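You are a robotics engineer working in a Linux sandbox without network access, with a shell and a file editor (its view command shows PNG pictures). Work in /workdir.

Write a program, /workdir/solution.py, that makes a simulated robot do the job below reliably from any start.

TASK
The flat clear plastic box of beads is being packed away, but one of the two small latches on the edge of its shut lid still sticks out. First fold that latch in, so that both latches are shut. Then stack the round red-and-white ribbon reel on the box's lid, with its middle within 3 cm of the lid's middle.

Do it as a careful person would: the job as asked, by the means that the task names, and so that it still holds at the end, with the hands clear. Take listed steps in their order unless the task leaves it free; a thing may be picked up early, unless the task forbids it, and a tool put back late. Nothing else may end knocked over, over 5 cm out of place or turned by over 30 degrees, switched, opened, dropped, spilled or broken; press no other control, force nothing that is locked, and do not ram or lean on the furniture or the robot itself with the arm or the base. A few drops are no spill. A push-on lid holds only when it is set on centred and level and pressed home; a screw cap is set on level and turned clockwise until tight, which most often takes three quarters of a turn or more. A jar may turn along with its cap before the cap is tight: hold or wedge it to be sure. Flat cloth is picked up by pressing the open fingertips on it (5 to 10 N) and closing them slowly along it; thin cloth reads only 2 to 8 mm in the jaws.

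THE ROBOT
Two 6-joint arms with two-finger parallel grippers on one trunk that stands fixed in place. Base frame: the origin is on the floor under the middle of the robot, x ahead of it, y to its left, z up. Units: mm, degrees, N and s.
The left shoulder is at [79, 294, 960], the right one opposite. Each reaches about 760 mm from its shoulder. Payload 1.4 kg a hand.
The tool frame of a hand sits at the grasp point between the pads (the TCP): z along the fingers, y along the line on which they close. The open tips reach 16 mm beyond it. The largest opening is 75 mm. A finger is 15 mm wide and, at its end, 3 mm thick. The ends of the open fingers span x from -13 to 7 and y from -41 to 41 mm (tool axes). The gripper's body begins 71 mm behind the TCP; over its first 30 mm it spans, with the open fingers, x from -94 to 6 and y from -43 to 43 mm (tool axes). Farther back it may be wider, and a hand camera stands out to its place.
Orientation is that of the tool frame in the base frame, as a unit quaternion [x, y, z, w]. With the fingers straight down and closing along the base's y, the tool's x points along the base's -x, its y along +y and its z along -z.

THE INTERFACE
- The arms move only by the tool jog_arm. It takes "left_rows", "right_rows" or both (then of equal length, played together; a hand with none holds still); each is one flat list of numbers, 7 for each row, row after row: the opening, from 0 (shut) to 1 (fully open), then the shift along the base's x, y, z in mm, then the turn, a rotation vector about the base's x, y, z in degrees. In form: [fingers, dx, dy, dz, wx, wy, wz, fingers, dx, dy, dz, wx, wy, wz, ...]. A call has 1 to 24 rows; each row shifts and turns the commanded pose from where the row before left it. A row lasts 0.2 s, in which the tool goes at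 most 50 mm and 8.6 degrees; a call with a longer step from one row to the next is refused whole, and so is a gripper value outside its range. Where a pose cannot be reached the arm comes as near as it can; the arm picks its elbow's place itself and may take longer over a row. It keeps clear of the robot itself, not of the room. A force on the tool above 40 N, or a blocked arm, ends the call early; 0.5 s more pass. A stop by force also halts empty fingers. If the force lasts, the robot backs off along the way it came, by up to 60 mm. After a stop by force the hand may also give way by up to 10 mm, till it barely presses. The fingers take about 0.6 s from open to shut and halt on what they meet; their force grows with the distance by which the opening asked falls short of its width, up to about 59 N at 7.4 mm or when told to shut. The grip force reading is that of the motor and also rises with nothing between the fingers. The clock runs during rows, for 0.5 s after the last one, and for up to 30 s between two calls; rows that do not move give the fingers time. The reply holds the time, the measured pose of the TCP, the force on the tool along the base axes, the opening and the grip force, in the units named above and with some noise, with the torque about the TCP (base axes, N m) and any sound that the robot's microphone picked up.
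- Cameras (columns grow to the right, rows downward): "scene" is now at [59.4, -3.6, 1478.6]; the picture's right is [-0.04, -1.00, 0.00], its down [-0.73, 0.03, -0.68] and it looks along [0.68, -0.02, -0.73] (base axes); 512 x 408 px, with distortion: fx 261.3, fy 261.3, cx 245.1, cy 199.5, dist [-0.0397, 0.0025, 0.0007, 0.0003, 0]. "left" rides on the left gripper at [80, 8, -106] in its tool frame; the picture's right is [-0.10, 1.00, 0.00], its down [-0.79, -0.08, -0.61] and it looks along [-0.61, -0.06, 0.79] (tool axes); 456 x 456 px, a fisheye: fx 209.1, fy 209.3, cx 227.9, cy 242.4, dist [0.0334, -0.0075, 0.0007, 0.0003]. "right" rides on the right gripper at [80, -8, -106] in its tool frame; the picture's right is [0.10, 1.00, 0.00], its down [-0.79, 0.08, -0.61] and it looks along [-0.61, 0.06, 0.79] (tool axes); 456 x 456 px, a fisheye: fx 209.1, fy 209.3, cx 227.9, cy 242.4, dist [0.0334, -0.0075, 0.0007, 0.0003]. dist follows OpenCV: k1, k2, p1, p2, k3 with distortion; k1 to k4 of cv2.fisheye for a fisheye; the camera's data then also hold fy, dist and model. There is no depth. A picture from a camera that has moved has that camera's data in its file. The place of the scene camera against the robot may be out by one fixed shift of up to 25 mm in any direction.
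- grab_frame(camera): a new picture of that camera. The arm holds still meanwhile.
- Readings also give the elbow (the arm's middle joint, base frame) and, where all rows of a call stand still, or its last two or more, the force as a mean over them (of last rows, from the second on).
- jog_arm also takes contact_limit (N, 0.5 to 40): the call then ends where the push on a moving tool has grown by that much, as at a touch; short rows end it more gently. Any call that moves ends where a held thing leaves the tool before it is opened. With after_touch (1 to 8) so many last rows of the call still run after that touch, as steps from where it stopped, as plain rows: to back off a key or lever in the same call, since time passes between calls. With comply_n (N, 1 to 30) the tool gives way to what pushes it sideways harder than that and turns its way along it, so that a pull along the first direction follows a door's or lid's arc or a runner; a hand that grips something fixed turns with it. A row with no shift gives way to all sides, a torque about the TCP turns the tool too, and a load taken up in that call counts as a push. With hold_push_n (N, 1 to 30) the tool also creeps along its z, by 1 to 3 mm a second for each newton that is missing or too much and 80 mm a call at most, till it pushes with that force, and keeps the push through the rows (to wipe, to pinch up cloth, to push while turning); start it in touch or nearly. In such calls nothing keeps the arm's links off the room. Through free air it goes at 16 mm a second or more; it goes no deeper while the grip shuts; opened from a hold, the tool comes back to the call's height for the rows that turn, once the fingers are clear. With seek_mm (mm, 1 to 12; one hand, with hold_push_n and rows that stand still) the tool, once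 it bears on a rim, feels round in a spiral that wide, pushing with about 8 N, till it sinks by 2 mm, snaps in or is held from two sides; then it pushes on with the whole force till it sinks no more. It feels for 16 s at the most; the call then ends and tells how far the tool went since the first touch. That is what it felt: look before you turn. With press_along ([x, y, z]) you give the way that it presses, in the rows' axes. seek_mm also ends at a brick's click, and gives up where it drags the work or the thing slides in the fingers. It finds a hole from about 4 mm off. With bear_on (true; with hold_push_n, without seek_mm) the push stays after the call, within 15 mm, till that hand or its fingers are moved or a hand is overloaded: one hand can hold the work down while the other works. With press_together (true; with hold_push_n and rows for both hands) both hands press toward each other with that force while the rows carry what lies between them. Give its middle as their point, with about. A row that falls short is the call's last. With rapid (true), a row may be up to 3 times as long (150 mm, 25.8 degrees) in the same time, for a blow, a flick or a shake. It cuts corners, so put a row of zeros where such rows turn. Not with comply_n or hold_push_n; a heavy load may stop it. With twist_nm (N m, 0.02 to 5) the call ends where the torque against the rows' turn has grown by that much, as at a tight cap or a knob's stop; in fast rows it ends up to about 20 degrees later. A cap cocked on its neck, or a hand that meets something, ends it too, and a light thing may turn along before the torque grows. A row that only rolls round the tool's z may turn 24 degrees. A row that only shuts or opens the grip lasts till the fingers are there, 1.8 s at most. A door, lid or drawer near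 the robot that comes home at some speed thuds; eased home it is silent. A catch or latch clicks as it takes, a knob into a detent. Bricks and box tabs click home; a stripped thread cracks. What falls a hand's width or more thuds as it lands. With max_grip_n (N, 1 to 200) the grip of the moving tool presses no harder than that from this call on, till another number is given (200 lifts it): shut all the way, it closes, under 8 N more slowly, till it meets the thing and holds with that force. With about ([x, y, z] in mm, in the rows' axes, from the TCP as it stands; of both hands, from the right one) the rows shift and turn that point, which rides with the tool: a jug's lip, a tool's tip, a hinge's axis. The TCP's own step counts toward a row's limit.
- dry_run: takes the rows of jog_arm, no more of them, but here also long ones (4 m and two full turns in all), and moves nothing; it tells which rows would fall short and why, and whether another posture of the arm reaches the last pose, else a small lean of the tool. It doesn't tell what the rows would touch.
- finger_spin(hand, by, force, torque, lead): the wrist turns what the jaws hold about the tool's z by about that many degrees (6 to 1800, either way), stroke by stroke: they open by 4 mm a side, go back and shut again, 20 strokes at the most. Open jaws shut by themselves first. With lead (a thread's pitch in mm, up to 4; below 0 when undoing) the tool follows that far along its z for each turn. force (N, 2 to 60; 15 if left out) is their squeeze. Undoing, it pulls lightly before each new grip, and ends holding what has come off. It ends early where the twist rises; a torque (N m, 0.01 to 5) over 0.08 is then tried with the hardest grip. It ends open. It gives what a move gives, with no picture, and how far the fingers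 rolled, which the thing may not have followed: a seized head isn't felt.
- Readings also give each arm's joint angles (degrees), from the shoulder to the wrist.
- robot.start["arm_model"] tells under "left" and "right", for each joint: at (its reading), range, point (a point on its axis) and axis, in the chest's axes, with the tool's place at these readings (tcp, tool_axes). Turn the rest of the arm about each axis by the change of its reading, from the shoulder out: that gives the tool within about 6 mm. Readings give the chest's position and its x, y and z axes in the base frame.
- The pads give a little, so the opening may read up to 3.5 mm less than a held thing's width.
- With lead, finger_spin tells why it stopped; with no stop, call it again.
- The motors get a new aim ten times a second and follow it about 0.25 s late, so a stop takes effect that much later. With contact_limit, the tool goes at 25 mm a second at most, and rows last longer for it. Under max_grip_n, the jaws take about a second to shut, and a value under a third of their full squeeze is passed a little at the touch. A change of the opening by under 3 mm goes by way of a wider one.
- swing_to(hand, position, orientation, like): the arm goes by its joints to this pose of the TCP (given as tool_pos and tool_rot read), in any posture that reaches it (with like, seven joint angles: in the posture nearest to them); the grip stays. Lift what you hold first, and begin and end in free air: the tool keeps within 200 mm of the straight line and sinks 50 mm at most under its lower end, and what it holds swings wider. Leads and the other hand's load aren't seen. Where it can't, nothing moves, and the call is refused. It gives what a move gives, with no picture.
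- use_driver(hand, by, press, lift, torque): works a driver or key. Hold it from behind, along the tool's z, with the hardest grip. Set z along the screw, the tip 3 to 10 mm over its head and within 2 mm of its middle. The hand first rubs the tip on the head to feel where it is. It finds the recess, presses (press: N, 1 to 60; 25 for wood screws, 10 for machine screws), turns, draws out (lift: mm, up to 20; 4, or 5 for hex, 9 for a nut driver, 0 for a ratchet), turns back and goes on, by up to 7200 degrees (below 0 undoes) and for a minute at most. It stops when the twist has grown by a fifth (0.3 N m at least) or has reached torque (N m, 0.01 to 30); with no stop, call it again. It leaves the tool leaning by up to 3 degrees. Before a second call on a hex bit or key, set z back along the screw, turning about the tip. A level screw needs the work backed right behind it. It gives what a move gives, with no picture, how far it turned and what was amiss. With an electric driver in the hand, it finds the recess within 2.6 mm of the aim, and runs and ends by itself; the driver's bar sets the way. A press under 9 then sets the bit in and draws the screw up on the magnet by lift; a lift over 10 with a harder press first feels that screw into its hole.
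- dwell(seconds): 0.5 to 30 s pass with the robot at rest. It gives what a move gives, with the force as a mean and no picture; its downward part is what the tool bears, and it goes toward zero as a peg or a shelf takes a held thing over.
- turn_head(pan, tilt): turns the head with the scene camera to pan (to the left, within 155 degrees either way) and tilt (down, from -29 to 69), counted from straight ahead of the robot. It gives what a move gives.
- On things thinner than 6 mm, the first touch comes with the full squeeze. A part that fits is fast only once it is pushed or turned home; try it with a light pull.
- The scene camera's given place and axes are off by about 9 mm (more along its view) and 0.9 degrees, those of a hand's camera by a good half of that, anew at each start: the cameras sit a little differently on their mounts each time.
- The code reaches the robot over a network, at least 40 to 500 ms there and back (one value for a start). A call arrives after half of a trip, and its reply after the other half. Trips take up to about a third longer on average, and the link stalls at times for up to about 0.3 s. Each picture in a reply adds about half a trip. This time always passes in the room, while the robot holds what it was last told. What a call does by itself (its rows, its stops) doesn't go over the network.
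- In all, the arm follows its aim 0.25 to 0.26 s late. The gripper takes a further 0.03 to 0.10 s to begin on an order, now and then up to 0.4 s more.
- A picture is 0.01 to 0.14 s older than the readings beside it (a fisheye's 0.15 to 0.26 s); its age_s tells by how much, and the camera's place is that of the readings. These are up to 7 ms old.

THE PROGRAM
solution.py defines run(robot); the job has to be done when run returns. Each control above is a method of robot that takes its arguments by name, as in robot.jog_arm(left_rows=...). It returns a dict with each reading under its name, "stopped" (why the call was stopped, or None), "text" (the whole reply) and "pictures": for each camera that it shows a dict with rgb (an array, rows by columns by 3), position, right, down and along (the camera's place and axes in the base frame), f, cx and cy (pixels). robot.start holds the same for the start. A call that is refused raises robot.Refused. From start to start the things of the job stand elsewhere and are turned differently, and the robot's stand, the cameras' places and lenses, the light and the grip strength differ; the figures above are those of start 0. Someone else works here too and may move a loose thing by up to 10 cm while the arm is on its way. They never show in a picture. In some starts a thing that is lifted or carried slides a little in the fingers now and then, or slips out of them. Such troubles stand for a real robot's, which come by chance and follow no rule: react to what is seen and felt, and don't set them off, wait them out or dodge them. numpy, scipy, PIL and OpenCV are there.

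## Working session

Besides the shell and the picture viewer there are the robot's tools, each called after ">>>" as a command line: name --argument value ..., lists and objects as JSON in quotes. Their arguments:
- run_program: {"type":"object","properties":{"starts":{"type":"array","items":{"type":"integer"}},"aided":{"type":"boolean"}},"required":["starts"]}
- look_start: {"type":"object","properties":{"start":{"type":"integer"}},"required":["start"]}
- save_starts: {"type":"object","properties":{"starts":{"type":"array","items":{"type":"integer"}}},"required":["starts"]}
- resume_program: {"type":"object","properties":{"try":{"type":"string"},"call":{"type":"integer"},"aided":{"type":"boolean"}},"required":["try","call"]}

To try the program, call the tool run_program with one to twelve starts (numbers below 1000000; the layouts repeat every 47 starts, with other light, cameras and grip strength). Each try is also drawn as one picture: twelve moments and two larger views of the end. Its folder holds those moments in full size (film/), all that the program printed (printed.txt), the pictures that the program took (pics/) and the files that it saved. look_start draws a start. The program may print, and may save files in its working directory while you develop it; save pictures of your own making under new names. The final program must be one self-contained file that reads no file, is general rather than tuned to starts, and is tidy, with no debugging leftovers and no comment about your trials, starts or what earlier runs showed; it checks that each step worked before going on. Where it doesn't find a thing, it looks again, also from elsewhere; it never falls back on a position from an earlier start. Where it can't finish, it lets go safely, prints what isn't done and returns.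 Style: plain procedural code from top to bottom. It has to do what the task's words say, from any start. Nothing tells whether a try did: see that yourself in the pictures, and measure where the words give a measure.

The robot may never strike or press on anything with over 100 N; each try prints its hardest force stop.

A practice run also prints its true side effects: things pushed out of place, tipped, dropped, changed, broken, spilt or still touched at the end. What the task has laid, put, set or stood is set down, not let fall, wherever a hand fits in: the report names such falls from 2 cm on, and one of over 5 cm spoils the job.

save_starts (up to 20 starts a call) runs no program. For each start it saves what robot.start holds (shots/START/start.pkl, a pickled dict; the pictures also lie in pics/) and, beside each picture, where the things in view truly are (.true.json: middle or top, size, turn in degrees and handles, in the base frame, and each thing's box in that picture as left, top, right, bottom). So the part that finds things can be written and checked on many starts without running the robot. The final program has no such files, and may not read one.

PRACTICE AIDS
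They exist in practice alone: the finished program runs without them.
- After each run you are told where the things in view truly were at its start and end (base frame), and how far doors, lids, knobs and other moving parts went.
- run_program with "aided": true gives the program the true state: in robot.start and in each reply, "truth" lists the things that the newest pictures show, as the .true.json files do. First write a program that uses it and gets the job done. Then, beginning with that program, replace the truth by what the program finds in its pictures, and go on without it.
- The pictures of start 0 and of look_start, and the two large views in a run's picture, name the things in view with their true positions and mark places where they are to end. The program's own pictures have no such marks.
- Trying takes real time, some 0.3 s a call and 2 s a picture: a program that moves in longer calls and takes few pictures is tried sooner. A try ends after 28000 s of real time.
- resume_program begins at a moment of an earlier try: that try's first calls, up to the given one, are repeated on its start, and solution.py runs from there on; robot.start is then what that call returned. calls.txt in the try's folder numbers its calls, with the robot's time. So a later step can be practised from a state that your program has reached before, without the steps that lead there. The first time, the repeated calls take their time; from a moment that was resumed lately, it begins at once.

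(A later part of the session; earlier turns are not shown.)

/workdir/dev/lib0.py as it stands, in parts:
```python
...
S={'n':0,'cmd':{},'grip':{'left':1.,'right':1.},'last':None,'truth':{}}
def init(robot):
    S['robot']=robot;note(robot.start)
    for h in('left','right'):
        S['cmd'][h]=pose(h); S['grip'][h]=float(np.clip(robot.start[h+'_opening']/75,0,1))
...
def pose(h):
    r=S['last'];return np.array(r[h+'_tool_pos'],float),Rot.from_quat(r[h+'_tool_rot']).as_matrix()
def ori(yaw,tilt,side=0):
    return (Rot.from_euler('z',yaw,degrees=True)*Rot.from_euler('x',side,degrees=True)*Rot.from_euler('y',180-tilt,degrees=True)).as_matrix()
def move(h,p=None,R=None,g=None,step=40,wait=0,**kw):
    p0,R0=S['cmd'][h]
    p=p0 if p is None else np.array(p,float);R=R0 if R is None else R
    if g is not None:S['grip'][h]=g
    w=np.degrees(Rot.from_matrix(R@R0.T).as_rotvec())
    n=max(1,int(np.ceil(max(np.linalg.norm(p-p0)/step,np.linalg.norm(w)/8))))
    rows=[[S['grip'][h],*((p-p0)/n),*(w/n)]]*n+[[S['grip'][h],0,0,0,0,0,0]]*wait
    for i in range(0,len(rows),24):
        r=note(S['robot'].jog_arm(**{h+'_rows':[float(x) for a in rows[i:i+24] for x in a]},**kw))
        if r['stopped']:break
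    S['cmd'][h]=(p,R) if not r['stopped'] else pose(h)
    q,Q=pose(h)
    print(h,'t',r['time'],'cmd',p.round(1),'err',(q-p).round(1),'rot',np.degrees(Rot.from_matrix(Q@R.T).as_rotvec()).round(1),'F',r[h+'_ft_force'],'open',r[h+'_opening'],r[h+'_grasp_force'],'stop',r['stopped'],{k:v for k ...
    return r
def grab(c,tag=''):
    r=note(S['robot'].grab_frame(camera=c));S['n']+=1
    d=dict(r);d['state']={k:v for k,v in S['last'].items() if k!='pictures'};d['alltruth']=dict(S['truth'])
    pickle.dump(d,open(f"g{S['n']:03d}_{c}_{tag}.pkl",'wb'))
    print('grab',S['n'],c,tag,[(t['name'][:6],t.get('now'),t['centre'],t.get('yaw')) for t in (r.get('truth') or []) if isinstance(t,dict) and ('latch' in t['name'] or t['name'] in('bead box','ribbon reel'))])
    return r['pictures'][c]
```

View /workdir/pics/a.png

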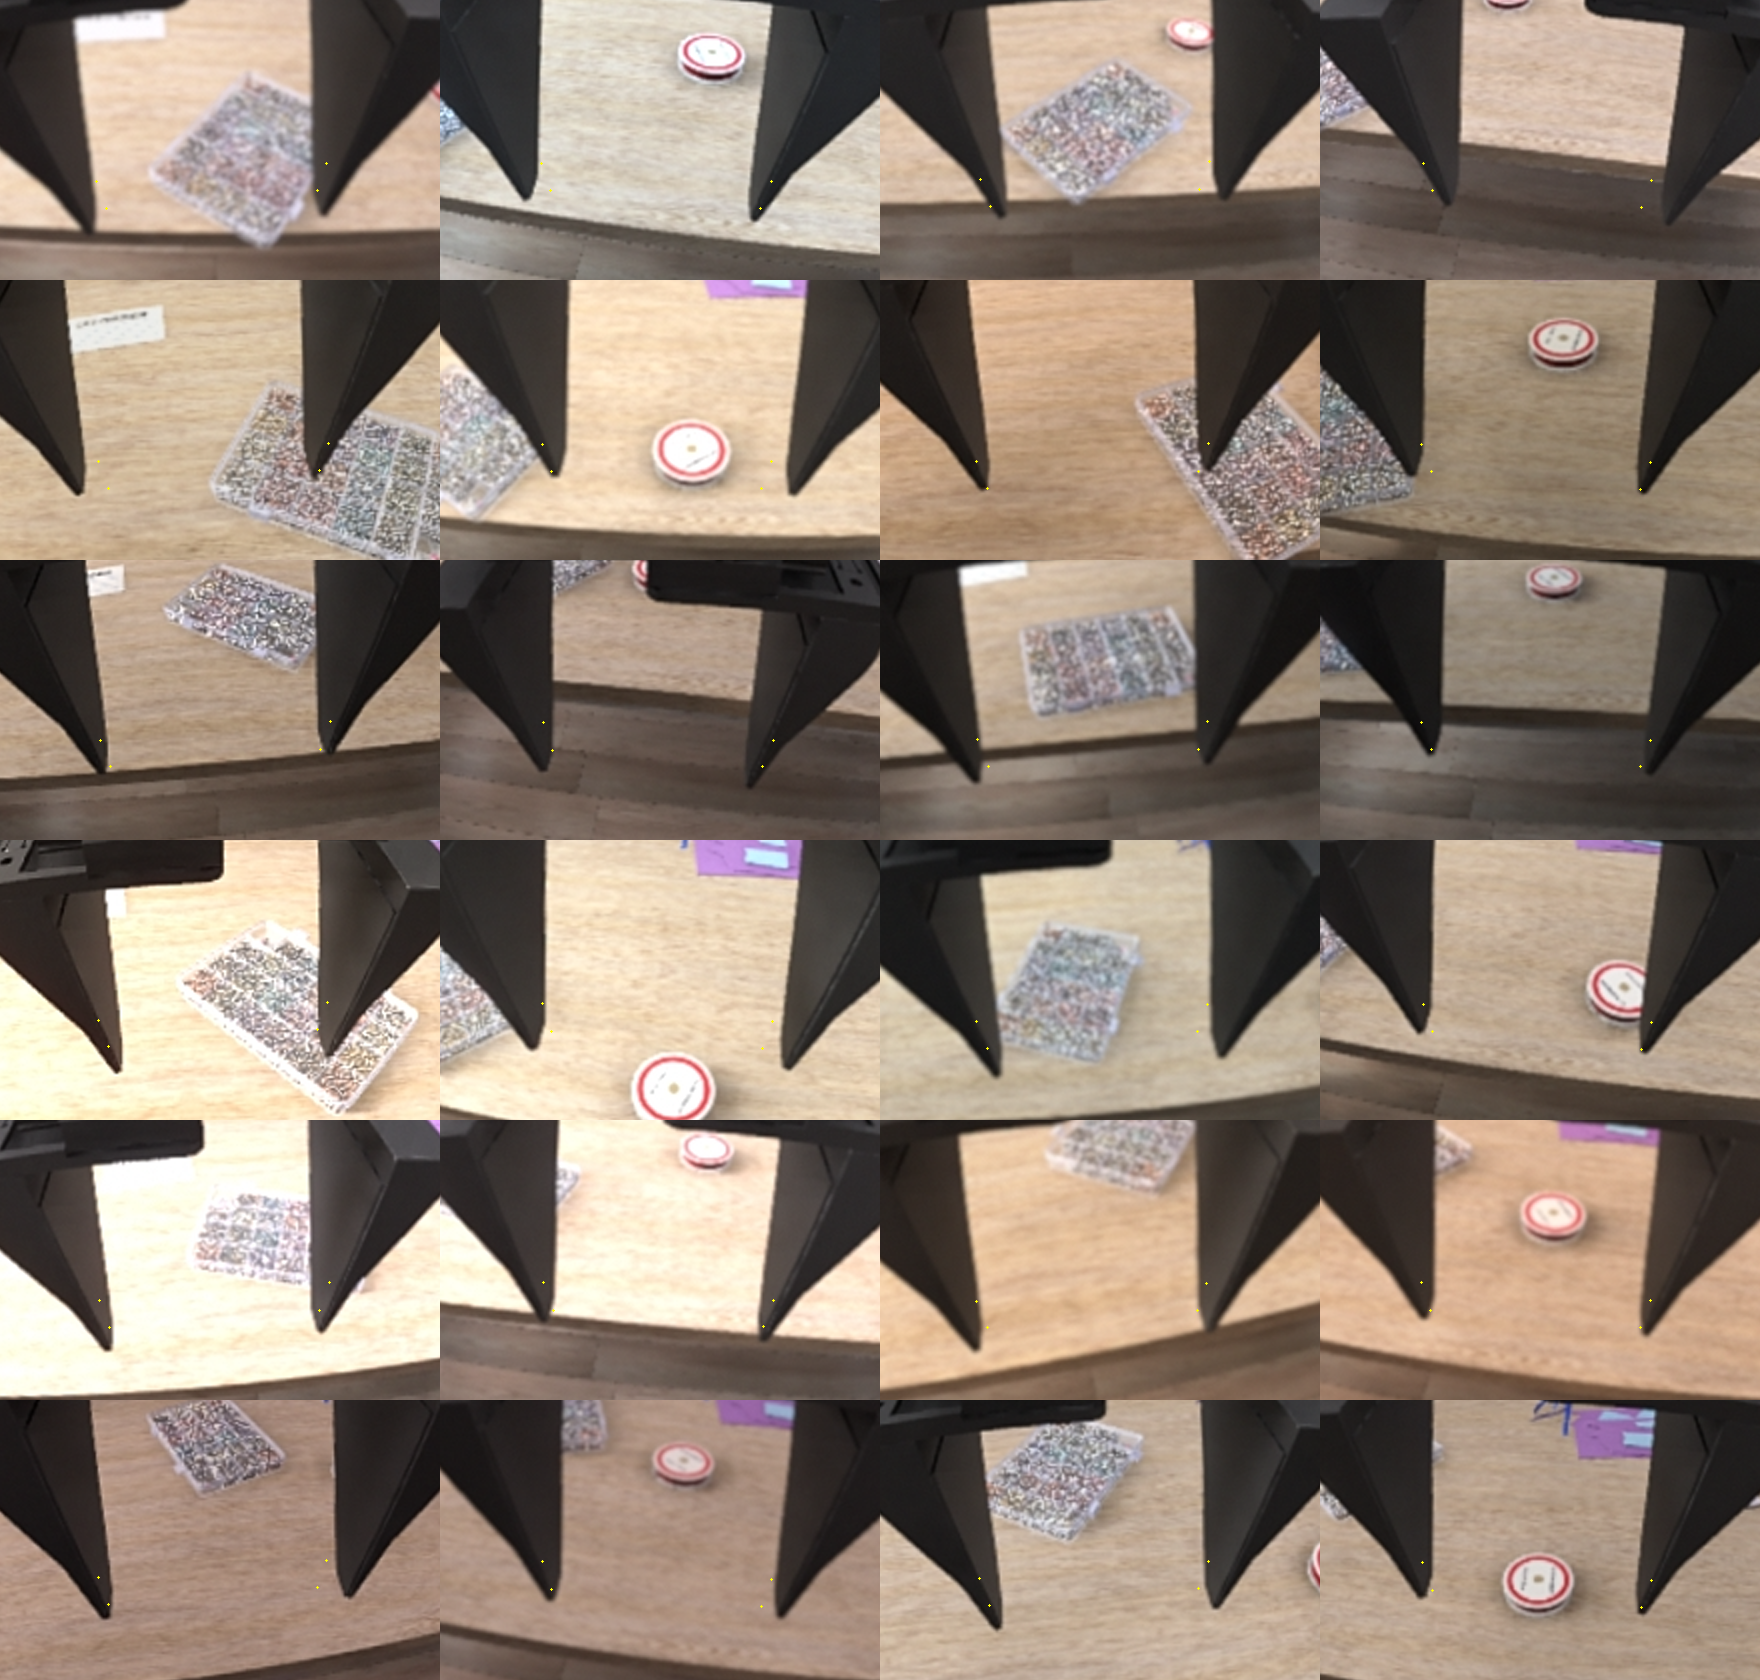

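```bash
cd /workdir; python3 - <<'E'
s=open('dev/lib0.py').read()
s=s.replace("""    print(h,'t',r['time']""","""    T=S['truth'];extra=[k+':'+str(v) for k,v in r.items() if k not in('stopped','text','time','truth','pictures') and not k.startswith(('left_','right_','chest','head','left joints','right joints'))]
    if V[0]: print(h[0],r['time']""")
s=s.replace("""'rot',np.degrees(Rot.from_matrix(Q@R.T).as_rotvec()).round(1),""","")
s=s.replace("""'stop',r['stopped'],{k:v for k,v in r.items() if 'sound' in k or 'hear' in k})""","""r['stopped'] or '',extra or '','|',T.get('left bead box latch',{}).get('now'),T.get('bead box',{}).get('centre'),T.get('bead box',{}).get('yaw'),T.get('ribbon reel',{}).get('centre') if V[0]>1 else '')""")
s=s.replace("UP=","V=[1]\nUP=")
open('dev/lib0.py','w').write(s)
E
cat dev/lib0.py > solution.py; cat >> solution.py <<'E'
def run(robot):
    init(robot)
    T=S['truth']
    b=np.array(T['bead box']['centre']);y=np.radians(T['bead box']['yaw']);re=np.array(T['ribbon reel']['centre'])
    u=np.array([np.cos(y),np.sin(y),0]);n=np.array([-u[1],u[0],0])
    la=np.array(T['left bead box latch']['pivot'])
    yaw=np.degrees(y)-90
    R=ori(yaw,25);tip=R@[2,0,15]
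    move('left',la+[0,0,60]-tip,R,g=0)
    move('left',la+[0,0,20]+6*n-tip,R,g=0)
    move('right',la-110*u+[0,0,100],ori(np.degrees(y),45))
    move('right',la-100*u+[0,0,10])
    grab('right');grab('left')
    for i in range(12):
        move('left',la+[0,0,17-3*i]+6*n-tip)
        if i%3==2: grab('right');grab('left')
    for i in range(6):
        move('left',la+[0,0,-16]+(3-3*i)*n-tip)
        if i%3==2: grab('right');grab('left')
    move('left',la+[0,0,-16]+20*n-tip)
    move('left',la+[0,0,20]+20*n-tip);grab('left')
E
```

```text
(no output)
```

>>> run_program --starts '[2]' --aided true

```text
start 2: the program ran to its end; ended at 29 s after 39 calls; force stops 0; side effects: none; picture: runs/005_start2/film.png
truly, at the start (base frame, mm): left bead box latch middle [406.0, 121.0, 772.0], turned to 70.0 degrees (shut 0.0, open 70.0); ribbon reel middle [480.0, -111.0, 758.0], turned 126.0 degrees; bead box middle [492.0, 131.0, 760.0], turned 61.0 degrees; right bead box latch middle [459.0, 208.0, 767.0], turned to -0.0 degrees (shut 0.0, open 70.0); bead box lid middle [492.0, 131.0, 772.0], turned to -0.0 degrees (shut 0.0, open 184.0); elastic cord hank middle [418.0, 84.0, 755.0], turned 85.0 degrees; index card middle [730.0, 350.0, 751.0], turned -85.0 degrees
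truly, at the end (base frame, mm): left bead box latch middle [427.0, 109.0, 767.0], turned to -0.0 degrees (shut 0.0, open 70.0); ribbon reel middle [480.0, -111.0, 758.0], turned 126.0 degrees; bead box middle [508.0, 127.0, 760.0], turned 65.0 degrees; elastic cord hank middle [438.0, 74.0, 755.0], turned 90.0 degrees; right bead box latch middle [469.0, 201.0, 767.0], turned to -0.0 degrees (shut 0.0, open 70.0); bead box lid middle [509.0, 127.0, 772.0], turned to -0.0 degrees (shut 0.0, open 184.0); index card middle [730.0, 350.0, 751.0], turned -85.0 degrees
truly, parts that move: left bead box latch turns from 0 (shut) to 70 (open) degrees: 70 at the start, -0 to 70 on the way, -0 at the end; right bead box latch turns from 0 (shut) to 70 (open) degrees: -0 at the start, -0 to -0 on the way, -0 at the end; bead box lid turns from 0 (shut) to 184 (open) degrees: -0 at the start, -0 to -0 on the way, -0 at the end
F [-3.1, 0.8, 9.6] open 0.2 44.8   | 56.4 [493.0, 131.0, 760.0] 61.0 
grab 9 right  [('left b', 56.5, [408.0, 120.0, 771.0], None), ('ribbon', None, [480.0, -111.0, 758.0], 126.0), ('bead b', None, [493.0, 131.0, 760.0], 61.0), ('right ', -0.0, [459.0, 207.0, 767.0], None)]
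grab 10 left  [('left b', 56.5, [408.0, 120.0, 771.0], None), ('ribbon', None, [480.0, -111.0, 758.0], 126.0), ('bead b', None, [493.0, 131.0, 760.0], 61.0), ('right ', -0.0, [459.0, 207.0, 767.0], None)]
l 21.3 cmd [404.4 122.6 770.4] err [ 1.1  0.7 14.8] F [-6.0, 3.6, 9.6] open 0.2 44.6   | 55.4 [493.0, 131.0, 760.0] 61.0 
l 22.2 cmd [407.  121.2 770.4] err [ 0.8  0.7 12.5] F [-7.3, 4.2, 6.9] open 0.2 44.5  ['heard:click'] | -0.0 [497.0, 130.0, 760.0] 62.0 
l 23.1 cmd [409.7 119.7 770.4] err [ 2.2  0.1 12.7] F [-4.2, 3.1, 7.6] open 0.2 44.6   | -0.0 [500.0, 129.0, 760.0] 63.0 
grab 11 right  [('left b', -0.0, [419.0, 114.0, 767.0], None), ('ribbon', None, [480.0, -111.0, 758.0], 126.0), ('bead b', None, [500.0, 129.0, 760.0], 63.0), ('right ', -0.0, [464.0, 204.0, 767.0], None)]
grab 12 left  [('left b', -0.0, [419.0, 114.0, 767.0], None), ('ribbon', None, [480.0, -111.0, 758.0], 126.0), ('bead b', None, [500.0, 129.0, 760.0], 63.0), ('right ', -0.0, [464.0, 204.0, 767.0], None)]
l 24.6 cmd [412.3 118.3 770.4] err [ 1.4  0.4 12.6] F [-6.1, 4.0, 7.5] open 0.2 45.0   | -0.0 [502.0, 129.0, 760.0] 64.0 
l 25.4 cmd [414.9 116.8 770.4] err [ 2.6 -0.3 12.6] F [-4.9, 2.8, 7.0] open 0.2 44.6   | -0.0 [506.0, 128.0, 760.0] 65.0 
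l 26.3 cmd [417.5 115.4 770.4] err [ 2.9 -0.4 12.7] F [-5.8, 3.7, 7.7] open 0.2 44.8   | -0.0 [508.0, 127.0, 760.0] 65.0 
grab 13 right  [('left b', -0.0, [427.0, 109.0, 767.0], None), ('ribbon', None, [480.0, -111.0, 758.0], 126.0), ('bead b', None, [508.0, 127.0, 760.0], 65.0), ('right ', -0.0, [469.0, 201.0, 767.0], None)]
grab 14 left  [('left b', -0.0, [427.0, 109.0, 767.0], None), ('ribbon', None, [480.0, -111.0, 758.0], 126.0), ('bead b', None, [508.0, 127.0, 760.0], 65.0), ('right ', -0.0, [469.0, 201.0, 767.0], None)]
l 27.8 cmd [389.5 130.9 770.4] err [-1.9  2.1 -4.7] F [2.9, -1.9, -4.3] open 0.2 44.1   | -0.0 [508.0, 127.0, 760.0] 65.0 
l 28.7 cmd [389.5 130.9 806.4] err [-1.7  1.  -6.2] F [3.1, -1.5, -2.9] open 0.2 44.1   | -0.0 [508.0, 127.0, 760.0] 65.0 
grab 15 left  [('left b', -0.0, [427.0, 109.0, 767.0], None), ('ribbon', None, [480.0, -111.0, 758.0], 126.0), ('bead b', None, [508.0, 127.0, 760.0], 65.0), ('right ', -0.0, [469.0, 201.0, 767.0], None)]
```

```bash
cd /workdir; grep -v grab runs/005_start2/printed.txt | head -19; python3 dev/cam.py pics/a.png 4 3 150,130,310,290 runs/005_start2/g0{01,05,09,11,02,06,10,12}*.pkl
```

```text
l 1.6 cmd [407.  121.2 846.4] err [2.1 1.2 2.4] F [-2.5, 1.5, 0.3] open 0.2 44.8   | 70.0 [492.0, 131.0, 760.0] 61.0 
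l 2.7 cmd [401.8 124.1 806.4] err [2.1 0.5 5.2] F [1.7, 0.4, 1.9] open 0.2 44.2   | 70.0 [492.0, 131.0, 760.0] 61.0 
r 5.4 cmd [357.7  22.8 872. ] err [1.7 0.1 4.7] F [2.1, 1.1, 2.1] open 74.8 0.0   | 70.0 [492.0, 131.0, 760.0] 61.0 
r 6.7 cmd [362.5  31.5 782. ] err [ 3.1 -0.6  6.3] F [-0.3, 0.8, 3.8] open 74.8 0.1   | 70.0 [492.0, 131.0, 760.0] 61.0 
l 8.2 cmd [401.8 124.1 803.4] err [1.8 0.5 4.5] F [1.7, 0.0, 1.8] open 0.2 44.6   | 70.0 [492.0, 131.0, 760.0] 61.0 
l 9.1 cmd [401.8 124.1 800.4] err [1.6 0.5 5.2] F [1.1, 0.0, 1.8] open 0.2 44.1   | 70.0 [492.0, 131.0, 760.0] 61.0 
l 9.9 cmd [401.8 124.1 797.4] err [1.7 0.4 4.7] F [0.8, -0.6, 1.6] open 0.2 44.4   | 70.0 [492.0, 131.0, 760.0] 61.0 
l 11.4 cmd [401.8 124.1 794.4] err [2.3 0.6 4.4] F [3.0, -1.1, 1.1] open 0.2 44.4   | 70.0 [492.0, 131.0, 760.0] 61.0 
l 12.2 cmd [401.8 124.1 791.4] err [ 3.2 -0.3  4.4] F [0.1, 0.1, 1.8] open 0.2 44.6   | 70.0 [492.0, 131.0, 760.0] 61.0 
l 13.2 cmd [401.8 124.1 788.4] err [ 3.1 -0.4  5. ] F [-0.1, 0.1, 1.3] open 0.2 44.6   | 70.0 [492.0, 131.0, 760.0] 61.0 
l 14.8 cmd [401.8 124.1 785.4] err [ 2.5 -0.1  4.3] F [0.4, -0.9, 1.5] open 0.2 44.6   | 70.0 [492.0, 131.0, 760.0] 61.0 
l 15.7 cmd [401.8 124.1 782.4] err [2.6 0.1 4.7] F [1.3, 0.1, 2.2] open 0.2 44.3   | 68.4 [492.0, 131.0, 760.0] 61.0 
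l 16.6 cmd [401.8 124.1 779.4] err [ 2.5 -0.1  6.4] F [0.5, 0.0, 4.5] open 0.2 44.6   | 60.3 [492.0, 131.0, 760.0] 61.0 
l 18.1 cmd [401.8 124.1 776.4] err [ 2.5 -0.1  9.2] F [-1.8, 1.3, 6.3] open 0.2 44.2   | 59.5 [492.0, 131.0, 760.0] 61.0 
l 19.0 cmd [401.8 124.1 773.4] err [ 2.6 -0.2 12. ] F [-4.7, 2.1, 9.1] open 0.2 44.8   | 59.4 [492.0, 131.0, 760.0] 61.0 
l 19.9 cmd [401.8 124.1 770.4] err [ 3.8 -0.3 14.7] F [-3.1, 0.8, 9.6] open 0.2 44.8   | 56.4 [493.0, 131.0, 760.0] 61.0 
l 21.3 cmd [404.4 122.6 770.4] err [ 1.1  0.7 14.8] F [-6.0, 3.6, 9.6] open 0.2 44.6   | 55.4 [493.0, 131.0, 760.0] 61.0 
l 22.2 cmd [407.  121.2 770.4] err [ 0.8  0.7 12.5] F [-7.3, 4.2, 6.9] open 0.2 44.5  ['heard:click'] | -0.0 [497.0, 130.0, 760.0] 62.0 
l 23.1 cmd [409.7 119.7 770.4] err [ 2.2  0.1 12.7] F [-4.2, 3.1, 7.6] open 0.2 44.6   | -0.0 [500.0, 129.0, 760.0] 63.0 
```

View /workdir/pics/a.png

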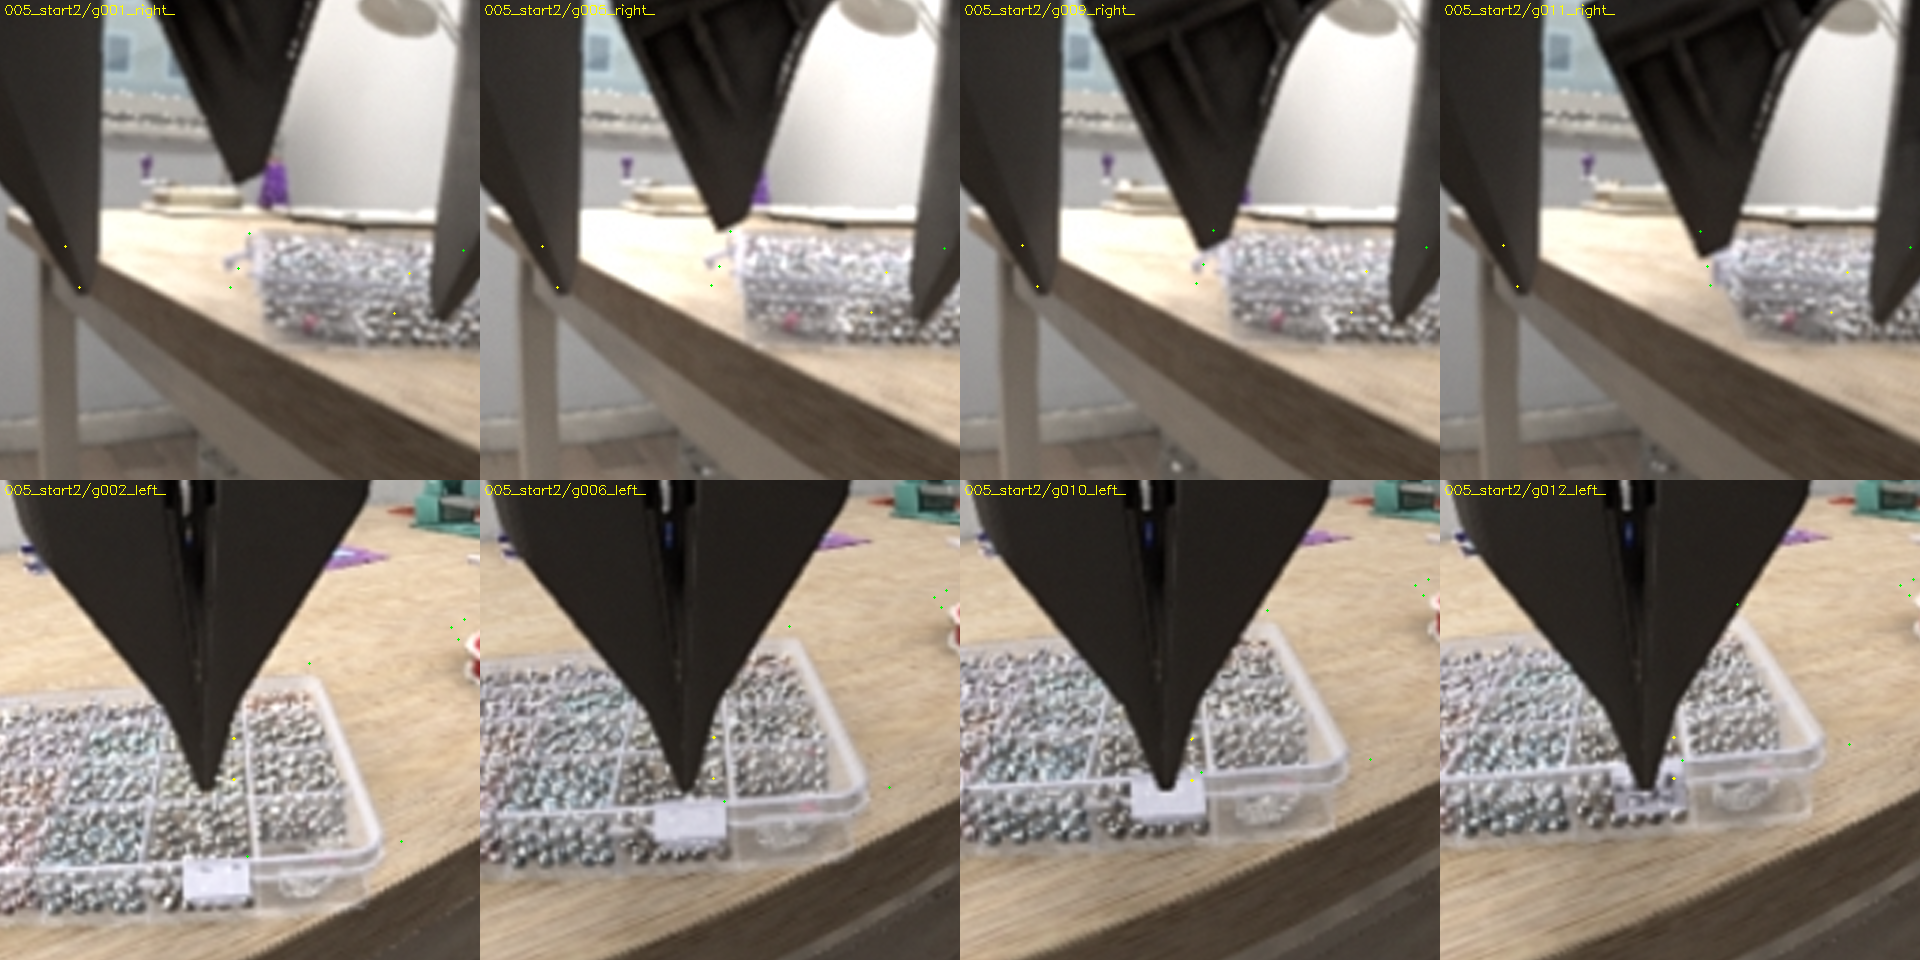

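```bash
cd /workdir; sed -i "s/^    print('grab'.*/    pass/" dev/lib0.py; cat dev/lib0.py > solution.py; cat >> solution.py <<'E'
def run(robot):
    init(robot)
    T=S['truth']
    b=np.array(T['bead box']['centre']);y=np.radians(T['bead box']['yaw']);re=np.array(T['ribbon reel']['centre'])
    u=np.array([np.cos(y),np.sin(y),0]);n=np.array([-u[1],u[0],0])
    la=np.array(T['left bead box latch']['pivot'])
    yaw=np.degrees(y)-90
    R=ori(yaw,25);tip=R@[2,0,15]
    move('left',la+[0,0,60]-tip,R,g=0)
    move('left',la+[0,0,5]+15*n-tip,R,g=0)
    for i in range(8):
        move('left',la+[0,0,-6-1.5*i]+15*n-tip)
        if T['left bead box latch']['now']<56:break
    move('left',la+[0,0,15]+15*n-tip,R,g=0)
    for i in range(16):
        move('left',la+[0,0,-8-1*i]+15*n-tip)
        if T['left bead box latch']['now']<1:break
    else:
      for i in range(14):
        move('left',la+[0,0,-23]+(14-i)*n-tip)
        if T['left bead box latch']['now']<1:break
    move('left',la+[0,0,20]+20*n-tip)
E
```

```text
(no output)
```

>>> run_program --starts '[2]' --aided true

```text
start 2: the program ran to its end; ended at 14 s after 14 calls; force stops 0; side effects: none; picture: runs/006_start2/film.png
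truly, at the start (base frame, mm): left bead box latch middle [406.0, 121.0, 772.0], turned to 70.0 degrees (shut 0.0, open 70.0); ribbon reel middle [480.0, -111.0, 758.0], turned 126.0 degrees; bead box middle [492.0, 131.0, 760.0], turned 61.0 degrees; right bead box latch middle [459.0, 208.0, 767.0], turned to -0.0 degrees (shut 0.0, open 70.0); bead box lid middle [492.0, 131.0, 772.0], turned to -0.0 degrees (shut 0.0, open 184.0); elastic cord hank middle [418.0, 84.0, 755.0], turned 85.0 degrees; index card middle [730.0, 350.0, 751.0], turned -85.0 degrees
truly, at the end (base frame, mm): left bead box latch middle [409.0, 119.0, 767.0], turned to 0.1 degrees (shut 0.0, open 70.0); ribbon reel middle [480.0, -111.0, 758.0], turned 126.0 degrees; bead box middle [492.0, 131.0, 760.0], turned 61.0 degrees; elastic cord hank middle [418.0, 84.0, 755.0], turned 85.0 degrees; bead box lid middle [492.0, 131.0, 772.0], turned to -0.0 degrees (shut 0.0, open 184.0); right bead box latch middle [459.0, 208.0, 767.0], turned to -0.0 degrees (shut 0.0, open 70.0); index card middle [730.0, 350.0, 751.0], turned -85.0 degrees
truly, parts that move: left bead box latch turns from 0 (shut) to 70 (open) degrees: 70 at the start, 0.1 to 70 on the way, 0.1 at the end; right bead box latch turns from 0 (shut) to 70 (open) degrees: -0 at the start, -0 to -0 on the way, -0 at the end; bead box lid turns from 0 (shut) to 184 (open) degrees: -0 at the start, -0 to -0 on the way, -0 at the end
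l 1.6 cmd [407.  121.2 846.4] err [2.3 0.3 3.3] F [-1.2, 0.4, 1.4] open 0.2 44.8   | 70.0 [492.0, 131.0, 760.0] 61.0 
l 2.7 cmd [393.9 128.5 791.4] err [ 1.9 -0.3  4.7] F [0.9, 0.3, 2.0] open 0.2 44.2   | 70.0 [492.0, 131.0, 760.0] 61.0 
l 3.6 cmd [393.9 128.5 780.4] err [ 1.4 -0.3  3.5] F [0.1, 0.2, 1.5] open 0.2 44.2   | 70.0 [492.0, 131.0, 760.0] 61.0 
l 4.5 cmd [393.9 128.5 778.9] err [ 1.2 -0.1  4.2] F [0.5, 0.5, 1.0] open 0.2 44.2   | 70.0 [492.0, 131.0, 760.0] 61.0 
l 5.4 cmd [393.9 128.5 777.4] err [ 1.7 -0.3  4.6] F [0.3, 0.1, 3.2] open 0.2 44.8   | 66.7 [492.0, 131.0, 760.0] 61.0 
l 6.3 cmd [393.9 128.5 775.9] err [ 1.5 -0.2  4.6] F [-0.1, 0.1, 2.1] open 0.2 44.4   | 54.0 [492.0, 131.0, 760.0] 61.0 
l 7.2 cmd [393.9 128.5 801.4] err [-5.8  3.4 -7.2] F [-0.3, -0.2, -3.1] open 0.2 44.4   | 53.8 [492.0, 131.0, 760.0] 61.0 
l 8.1 cmd [393.9 128.5 778.4] err [ 3.3 -1.4  4.9] F [-0.3, -0.7, 1.9] open 0.2 44.2   | 53.8 [492.0, 131.0, 760.0] 61.0 
l 9.0 cmd [393.9 128.5 777.4] err [ 3.2 -0.8  4.4] F [1.1, -0.3, 3.4] open 0.2 44.8   | 52.1 [492.0, 131.0, 760.0] 61.0 
l 9.9 cmd [393.9 128.5 776.4] err [ 3.1 -0.9  5.5] F [0.1, 0.0, 2.4] open 0.2 44.1   | 51.0 [492.0, 131.0, 760.0] 61.0 
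l 10.8 cmd [393.9 128.5 775.4] err [ 2.9 -0.8  6.1] F [-0.9, 0.8, 3.6] open 0.2 44.3   | 44.8 [492.0, 131.0, 760.0] 61.0 
l 11.7 cmd [393.9 128.5 774.4] err [ 2.5 -0.9  6.6] F [-0.1, 1.0, 3.7] open 0.2 44.6   | 32.6 [492.0, 131.0, 760.0] 61.0 
l 12.6 cmd [393.9 128.5 773.4] err [ 1.5 -0.5  2.8] F [1.1, -0.5, 2.6] open 0.2 45.0  ['heard:click'] | 0.1 [492.0, 131.0, 760.0] 61.0 
l 13.5 cmd [389.5 130.9 806.4] err [-2.3  1.9 -5.9] F [2.5, -1.3, -2.1] open 0.2 44.6   | 0.1 [492.0, 131.0, 760.0] 61.0
```

```bash
cd /workdir; cat dev/lib0.py > solution.py; cat >> solution.py <<'E'
def run(robot):
    init(robot)
    T=S['truth']
    b=np.array(T['bead box']['centre']);y=np.radians(T['bead box']['yaw']);re=np.array(T['ribbon reel']['centre'])
    u=np.array([np.cos(y),np.sin(y),0]);n=np.array([-u[1],u[0],0])
    la=np.array(T['left bead box latch']['pivot'])
    yaw=np.degrees(y)-90
    R=ori(yaw,35);tip=R@[2,0,15]
    V[0]=0
    move('left',la+[0,0,60]-tip,R,g=0)
    move('left',la+[0,0,5]+15*n-tip,R,g=0)
    now=lambda:T['left bead box latch']['now']
    out=[]
    for i in range(12):
        z=-6-1.*i
        move('left',la+[0,0,z]+15*n-tip);out.append(now())
        if now()<50:break
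    print(out);out=[]
    for i in range(40):
        r=move('left',la+[0,0,z]+(15-.3*i)*n-tip);out.append((now(),round((pose('left')[0]+tip-la)@n,1).item(),T['bead box']['centre'][0],r.get('heard','')))
        if now()<1:break
    print(out)
    V[0]=1
    move('left',la+[0,0,30]+20*n-tip)
    b[2]=773
    move('left',b+[0,0,30]-tip)
    r=move('left',b+[0,0,-25]-tip,contact_limit=3,step=5);print(r['text'][-300:],r['stopped'])
    move('left',wait=2)
    p=S['cmd']['left'][0]
    move('left',p+[0,0,-3],wait=2)
    for i in range(1,5): move('left',p+[20*i,0,-3],step=5)
    move('left',p+[80,0,60])
E
```

```text
(no output)
```

>>> run_program --starts '[2]' --aided true

```text
start 2: the program ran to its end; ended at 39 s after 37 calls; force stops 0; side effects: none; picture: runs/007_start2/film.png
truly, at the start (base frame, mm): left bead box latch middle [406.0, 121.0, 772.0], turned to 70.0 degrees (shut 0.0, open 70.0); ribbon reel middle [480.0, -111.0, 758.0], turned 126.0 degrees; bead box middle [492.0, 131.0, 760.0], turned 61.0 degrees; right bead box latch middle [459.0, 208.0, 767.0], turned to -0.0 degrees (shut 0.0, open 70.0); bead box lid middle [492.0, 131.0, 772.0], turned to -0.0 degrees (shut 0.0, open 184.0); elastic cord hank middle [418.0, 84.0, 755.0], turned 85.0 degrees; index card middle [730.0, 350.0, 751.0], turned -85.0 degrees
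truly, at the end (base frame, mm): left bead box latch middle [409.0, 119.0, 767.0], turned to 0.1 degrees (shut 0.0, open 70.0); ribbon reel middle [480.0, -111.0, 758.0], turned 126.0 degrees; bead box middle [492.0, 131.0, 760.0], turned 61.0 degrees; bead box lid middle [492.0, 131.0, 772.0], turned to -0.0 degrees (shut 0.0, open 184.0); right bead box latch middle [459.0, 208.0, 767.0], turned to -0.0 degrees (shut 0.0, open 70.0); elastic cord hank middle [418.0, 84.0, 755.0], turned 85.0 degrees; index card middle [730.0, 350.0, 751.0], turned -85.0 degrees; rubber stamp middle [880.0, 320.0, 789.0], turned -82.0 degrees; sheer ribbon middle [905.0, -114.0, 760.0], its own corners [[833.0, -110.0, 750.0], [832.0, -117.0, 750.0], [975.0, -119.0, 762.0], [957.0, -110.0, 764.0]], 100% lying open; sheer ribbon middle [926.0, -87.0, 763.0], its own corners [[881.0, -60.0, 763.0], [885.0, -89.0, 766.0], [976.0, -115.0, 762.0], [910.0, -64.0, 764.0]], 100% lying open
truly, parts that move: left bead box latch turns from 0 (shut) to 70 (open) degrees: 70 at the start, 0.1 to 70 on the way, 0.1 at the end; right bead box latch turns from 0 (shut) to 70 (open) degrees: -0 at the start, -0 to -0 on the way, -0 at the end; bead box lid turns from 0 (shut) to 184 (open) degrees: -0 at the start, -0 to -0 on the way, -0 at the end
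[70.0, 70.0, 70.0, 70.0, 66.3, 63.2, 55.0, 54.9, 36.2]
[(36.1, 13.7, 492.0, ''), (36.1, 13.8, 492.0, ''), (34.3, 14.2, 492.0, ''), (34.3, 14.1, 492.0, ''), (34.3, 14.1, 492.0, ''), (34.3, 14.1, 492.0, ''), (34.3, 14.0, 492.0, ''), (32.2, 14.1, 492.0, ''), (32.2, 14.1, 492.0, ''), (32.1, 14.1, 492.0, ''), (32.0, 14.0, 492.0, ''), (31.7, 14.0, 492.0, ''), (26.1, 13.7, 492.0, ''), (23.5, 13.8, 492.0, ''), (23.3, 13.8, 492.0, ''), (0.1, 13.0, 492.0, 'click')]
l 26.5 cmd [387.4 132.1 815.4] err [-1.8  1.3 -4.8] F [0.6, -0.7, -3.4] open 0.2 44.7   | 0.1 [492.0, 131.0, 760.0] 61.0 
l 27.8 cmd [485.9 134.4 816.4] err [-1.  -0.6  2.1] F [-5.9, 0.4, 1.4] open 0.2 44.7   | 0.1 [492.0, 131.0, 760.0] 61.0 
l 29.2 cmd [485.9 134.4 761.4] err [-1.5  0.1 46.5] F [0.2, -0.6, -0.6] open 0.2 44.2 stopped in row 4 (left hand): the force on the tool changed by as much as was asked; the commanded pose now lies on the row's line, as far along as the tool got ["stopped in row 4 (left hand):the force on the tool changed by as much as was asked; the commanded pose now lies on the row's line, as far along as the tool got"] | 0.1 [492.0, 131.0, 760.0] 61.0 
.0, -130.0]
chest position: [-0.1, -0.1, 960.0]
chest axes: [[1.0, 0.0, 0.0], [0.0, 1.0, 0.0], [0.0, 0.0, 1.0]]
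head pan, tilt: [5.8, 67.1]
stopped in row 4 (left hand): the force on the tool changed by as much as was asked; the commanded pose now lies on the row's line, as far along as the tool got stopped in row 4 (left hand): the force on the tool changed by as much as was asked; the commanded pose now lies on the row's line, as far along as the tool got
l 30.5 cmd [484.4 134.5 807.9] err [0.  0.1 0. ] F [0.4, -0.2, -0.6] open 0.2 44.6   | 0.1 [492.0, 131.0, 760.0] 61.0 
l 31.8 cmd [484.4 134.5 804.9] err [0.3 0.1 3.1] F [-0.4, -0.1, 0.9] open 0.2 44.6   | 0.1 [492.0, 131.0, 760.0] 61.0 
l 33.3 cmd [504.4 134.5 804.9] err [ 1.  -0.6  5.6] F [-6.4, 2.8, 0.4] open 0.2 44.6   | 0.1 [492.0, 131.0, 760.0] 61.0 
l 34.8 cmd [524.4 134.5 804.9] err [ 2.2 -0.3  5.6] F [-1.6, -1.0, -0.1] open 0.2 44.3   | 0.1 [492.0, 131.0, 760.0] 61.0 
l 36.3 cmd [544.4 134.5 804.9] err [ 1.  -0.5  7.1] F [-5.1, 0.3, 1.0] open 0.2 44.7   | 0.1 [492.0, 131.0, 760.0] 61.0 
l 37.8 cmd [564.4 134.5 804.9] err [ 1.  -0.4  5.9] F [-5.6, 1.7, 0.6] open 0.2 44.7   | 0.1 [492.0, 131.0, 760.0] 61.0 
l 38.9 cmd [564.4 134.5 867.9] err [-2.  -0.3 -6.8] F [-1.2, 0.8, -2.4] open 0.2 45.2   | 0.1 [492.0, 131.0, 760.0] 61.0
```

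```bash
cd /workdir; cat dev/lib0.py > solution.py; cat >> solution.py <<'E'
def touch(h):
    v=V[0];V[0]=0;out=[]
    for i in range(20):
        z0=pose(h)[0][2]
        r=move(h,S['cmd'][h][0]-[0,0,3]);lag=pose(h)[0][2]-S['cmd'][h][0][2]
        out.append((round(lag,1).item(),r[h+'_ft_force'][2]))
        if i>2 and lag-out[-3][0]>4: break
    V[0]=v;print(out)
def run(robot):
    init(robot)
    T=S['truth']
    b=np.array(T['bead box']['centre']);y=np.radians(T['bead box']['yaw']);re=np.array(T['ribbon reel']['centre'])
    V[0]=2
    R=ori(-17,42);tip=R@[6,0,16]
    b[2]=773
    move('left',b+[0,0,70]-tip,R,g=0)
    move('left',b+[0,0,15]-tip,R,g=0)
    touch('left');print('tipz',pose('left')[0]+tip);grab('left')
    p=S['cmd']['left'][0];d=np.array([-.956,.29,0])
    for i in (1,2,3,2,1): move('left',p+40*i*d,step=8)
    move('left',p+[-60,-40,0],step=8)
    move('left',p+[-60,-40,80])
    R=ori(0,35);tip=R@[6,0,16]
    re[2]=766
    move('right',re+[-12,0,70]-tip,R,g=0)
    move('right',re+[-12,0,15]-tip,R,g=0)
    touch('right');print('tipz',pose('right')[0]+tip);grab('right')
    p=S['cmd']['right'][0]
    for d in ([-40,0,0],[-80,0,0],[-80,60,0],[-80,120,0]): move('right',p+d,step=8)
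    move('right',p+d+[0,0,80]);grab('left');grab('scene')
E
```

```text
(no output)
```

>>> run_program --starts '[34]' --aided true

```text
start 34: the program ran to its end; ended at 40 s after 37 calls; force stops 0; side effects: none; picture: runs/008_start34/film.png
truly, at the start (base frame, mm): ribbon reel middle [658.0, -268.0, 758.0], turned -176.0 degrees; bead box middle [672.0, 117.0, 760.0], turned -131.0 degrees; bead box lid middle [671.0, 118.0, 772.0], turned to -0.0 degrees (shut 0.0, open 184.0); index card middle [730.0, 300.0, 751.0], turned -85.0 degrees
truly, at the end (base frame, mm): ribbon reel middle [587.0, -161.0, 758.0], turned -176.0 degrees; bead box middle [713.0, 90.0, 760.0], turned -125.0 degrees; bead box lid middle [713.0, 90.0, 772.0], turned to -0.0 degrees (shut 0.0, open 184.0); index card middle [730.0, 300.0, 751.0], turned -85.0 degrees; felt offcut middle [821.0, -286.0, 758.0], its own corners [[806.0, -254.0, 757.0], [804.0, -316.0, 757.0], [843.0, -318.0, 758.0], [839.0, -258.0, 758.0]], 100% lying open; felt offcut middle [829.0, -272.0, 754.0], its own corners [[790.0, -238.0, 753.0], [788.0, -338.0, 753.0], [862.0, -340.0, 755.0], [861.0, -198.0, 755.0]], 100% lying open; tailor's chalk middle [711.0, -418.0, 753.0], turned -70.0 degrees; felt offcut middle [840.0, -273.0, 753.0], its own corners [[771.0, -189.0, 751.0], [796.0, -364.0, 751.0], [913.0, -348.0, 754.0], [874.0, -177.0, 753.0]], 100% lying open; felt offcut middle [835.0, -293.0, 756.0], its own corners [[808.0, -260.0, 756.0], [812.0, -332.0, 755.0], [862.0, -330.0, 757.0], [850.0, -257.0, 757.0]], 100% lying open; rubber stamp middle [880.0, 270.0, 789.0], turned -82.0 degrees; sheer ribbon middle [905.0, -164.0, 760.0], its own corners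 [[833.0, -160.0, 750.0], [832.0, -167.0, 750.0], [975.0, -169.0, 762.0], [957.0, -160.0, 764.0]], 100% lying open; felt offcut middle [883.0, -269.0, 751.0], its own corners [[813.0, -184.0, 751.0], [851.0, -375.0, 751.0], [959.0, -354.0, 751.0], [913.0, -159.0, 751.0]], 100% lying open; felt offcut middle [876.0, -299.0, 756.0], its own corners [[866.0, -280.0, 757.0], [866.0, -322.0, 756.0], [893.0, -316.0, 756.0], [880.0, -279.0, 756.0]], 100% lying open; felt offcut middle [900.0, -277.0, 753.0], its own corners [[870.0, -210.0, 753.0], [886.0, -332.0, 753.0], [933.0, -334.0, 753.0], [920.0, -228.0, 753.0]], 100% lying open; sheer ribbon middle [926.0, -137.0, 763.0], its own corners [[881.0, -110.0, 763.0], [885.0, -140.0, 766.0], [976.0, -165.0, 762.0], [910.0, -114.0, 764.0]], 100% lying open; kitchen scale tare button middle [748.0, 449.0, 769.0], slid to -0.0 (shut 0.0, open 2.0)
truly, parts that move: bead box lid turns from 0 (shut) to 184 (open) degrees: -0 at the start, -0 to -0 on the way, -0 at the end; felt flower turns from 0 (shut) to 55 (open) degrees: 0.2 at the start, 0.2 to 0.2 on the way, 0.2 at the end; felt flower turns from 0 (shut) to 55 (open) degrees: 0 at the start, 0 to 0 on the way, 0 at the end; felt flower turns from 0 (shut) to 55 (open) degrees: 0 at the start, 0 to 0 on the way, 0 at the end; left bead box latch turns from 0 (shut) to 70 (open) degrees: 70 at the start, 69.9 to 70 on the way, 69.9 at the end; right bead box latch turns from 0 (shut) to 70 (open) degrees: -0 at the start, -0 to -0 on the way, -0 at the end; glue pot switch turns from 12 (shut) to -12 (open) degrees: 12 at the start, 12 to 12 on the way, 12 at the end; felt flower turns from 0 (shut) to 55 (open) degrees: 0.2 at the start, 0.2 to 0.2 on the way, 0.2 at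 the end
6.  118.8 803.9] err [ 3.6  0.5 11. ] F [5.4, -2.2, 1.3] open 0.1 40.4   | None [672.0, 117.0, 760.0] -131.0 [658.0, -268.0, 758.0]
[(10.5, 1.2), (10.6, 4.1), (8.0, 1.1), (8.9, 3.1), (9.6, 2.3), (11.3, 1.8), (10.4, 1.5), (12.9, 2.6), (16.1, 2.8)]
tipz [675.67424691 116.07348942 777.09489915]
l 12.1 cmd [627.8 130.4 776.9] err [16.8 -5.3 16.2] F [5.9, -2.5, -0.2] open 0.1 40.1   | 70.0 [668.0, 118.0, 760.0] -131.0 [658.0, -268.0, 758.0]
l 13.6 cmd [589.5 142.  776.9] err [19.4 -5.1 15.9] F [9.2, -4.1, -0.3] open 0.1 39.9   | 70.0 [662.0, 120.0, 760.0] -131.0 [658.0, -268.0, 758.0]
l 15.2 cmd [551.3 153.6 776.9] err [ 0.7 -1.2 -5.6] F [1.3, 0.3, -2.8] open 0.1 40.2   | 70.0 [659.0, 121.0, 760.0] -131.0 [658.0, -268.0, 758.0]
l 16.8 cmd [589.5 142.  776.9] err [ 1.8 -0.8  8.2] F [-6.1, 1.6, 3.2] open 0.1 40.2   | 70.0 [675.0, 116.0, 760.0] -131.0 [658.0, -268.0, 758.0]
l 18.4 cmd [627.8 130.4 776.9] err [ 1.6 -0.3  9.1] F [-9.3, 2.1, 2.5] open 0.1 39.6   | 70.0 [712.0, 105.0, 760.0] -131.0 [658.0, -268.0, 758.0]
l 20.6 cmd [606.   78.8 776.9] err [11.2  8.4 10.1] F [2.8, 0.7, 1.4] open 0.1 40.4   | 70.0 [713.0, 90.0, 760.0] -125.0 [658.0, -268.0, 758.0]
l 21.7 cmd [606.   78.8 856.9] err [ 0.6  5.3 -9.2] F [0.5, 1.7, -2.5] open 0.1 39.4   | 70.0 [713.0, 90.0, 760.0] -125.0 [658.0, -268.0, 758.0]
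r 24.2 cmd [ 641.7 -268.   852.5] err [-4.2  0.7  4.2] F [-10.0, -0.1, -1.2] open 0.0 39.9   | 70.0 [713.0, 90.0, 760.0] -125.0 [658.0, -268.0, 758.0]
r 25.2 cmd [ 641.7 -268.   797.5] err [1.1 1.1 8.2] F [3.6, 2.1, 1.4] open 0.0 40.2   | 70.0 [713.0, 90.0, 760.0] -125.0 [658.0, -268.0, 758.0]
[(8.0, 2.2), (8.2, 1.2), (8.7, 1.0), (8.5, 1.7), (10.3, 0.6), (9.9, 1.7), (12.0, 2.5), (14.3, 6.2)]
tipz [ 650.06231072 -266.8         771.25210867]
r 33.2 cmd [ 601.7 -268.   773.5] err [18.6  1.2 14.9] F [4.4, -0.1, 1.8] open 0.0 40.2   | 70.0 [713.0, 90.0, 760.0] -125.0 [635.0, -270.0, 758.0]
r 34.8 cmd [ 561.7 -268.   773.5] err [21.3 -0.4 14.8] F [7.0, -0.2, 1.0] open 0.0 40.3   | 70.0 [713.0, 90.0, 760.0] -125.0 [598.0, -272.0, 758.0]
r 37.0 cmd [ 561.7 -208.   773.5] err [ 9.7 -3.7 14.1] F [-7.5, -3.5, 4.2] open 0.0 40.0   | 69.9 [713.0, 90.0, 760.0] -125.0 [587.0, -219.0, 758.0]
r 39.1 cmd [ 561.7 -148.   773.5] err [10.1 -3.4 14.4] F [-4.7, -3.0, 2.1] open 0.0 40.6   | 69.9 [713.0, 90.0, 760.0] -125.0 [588.0, -161.0, 758.0]
r 40.1 cmd [ 561.7 -148.   853.5] err [-2.3 -7.5 -9.1] F [5.2, 0.4, -2.0] open 0.0 40.2   | 69.9 [713.0, 90.0, 760.0] -125.0 [587.0, -161.0, 758.0]
```

```bash
cd /workdir; python3 - <<'E'
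s=open('solution.py').read()
i=s.index("    p=S['cmd']['left'][0];d=")
s=s[:i]+"""    p=S['cmd']['left'][0]-[0,0,20];d=np.array([-.956,.29,0]);V[0]=1
    move('left',p,step=5);grab('left')
    for i in (1,2,3,4,3,2): move('left',p+35*i*d,step=8)
    grab('left')
    move('left',p+70*d+[0,0,25],step=8)
    move('left',p+70*d+[0,0,80])
    move('left',p+70*d+[0,0,25])
    r=move('left',wait=10,hold_push_n=8,press_along=[0,0,-1])
    r=move('left',p+140*d+[0,0,25],step=5,hold_push_n=8,press_along=[0,0,-1])
    move('left',wait=2)
    move('left',p+140*d+[0,0,105])
"""
open('solution.py','w').write(s)
E
```

```text
(no output)
```

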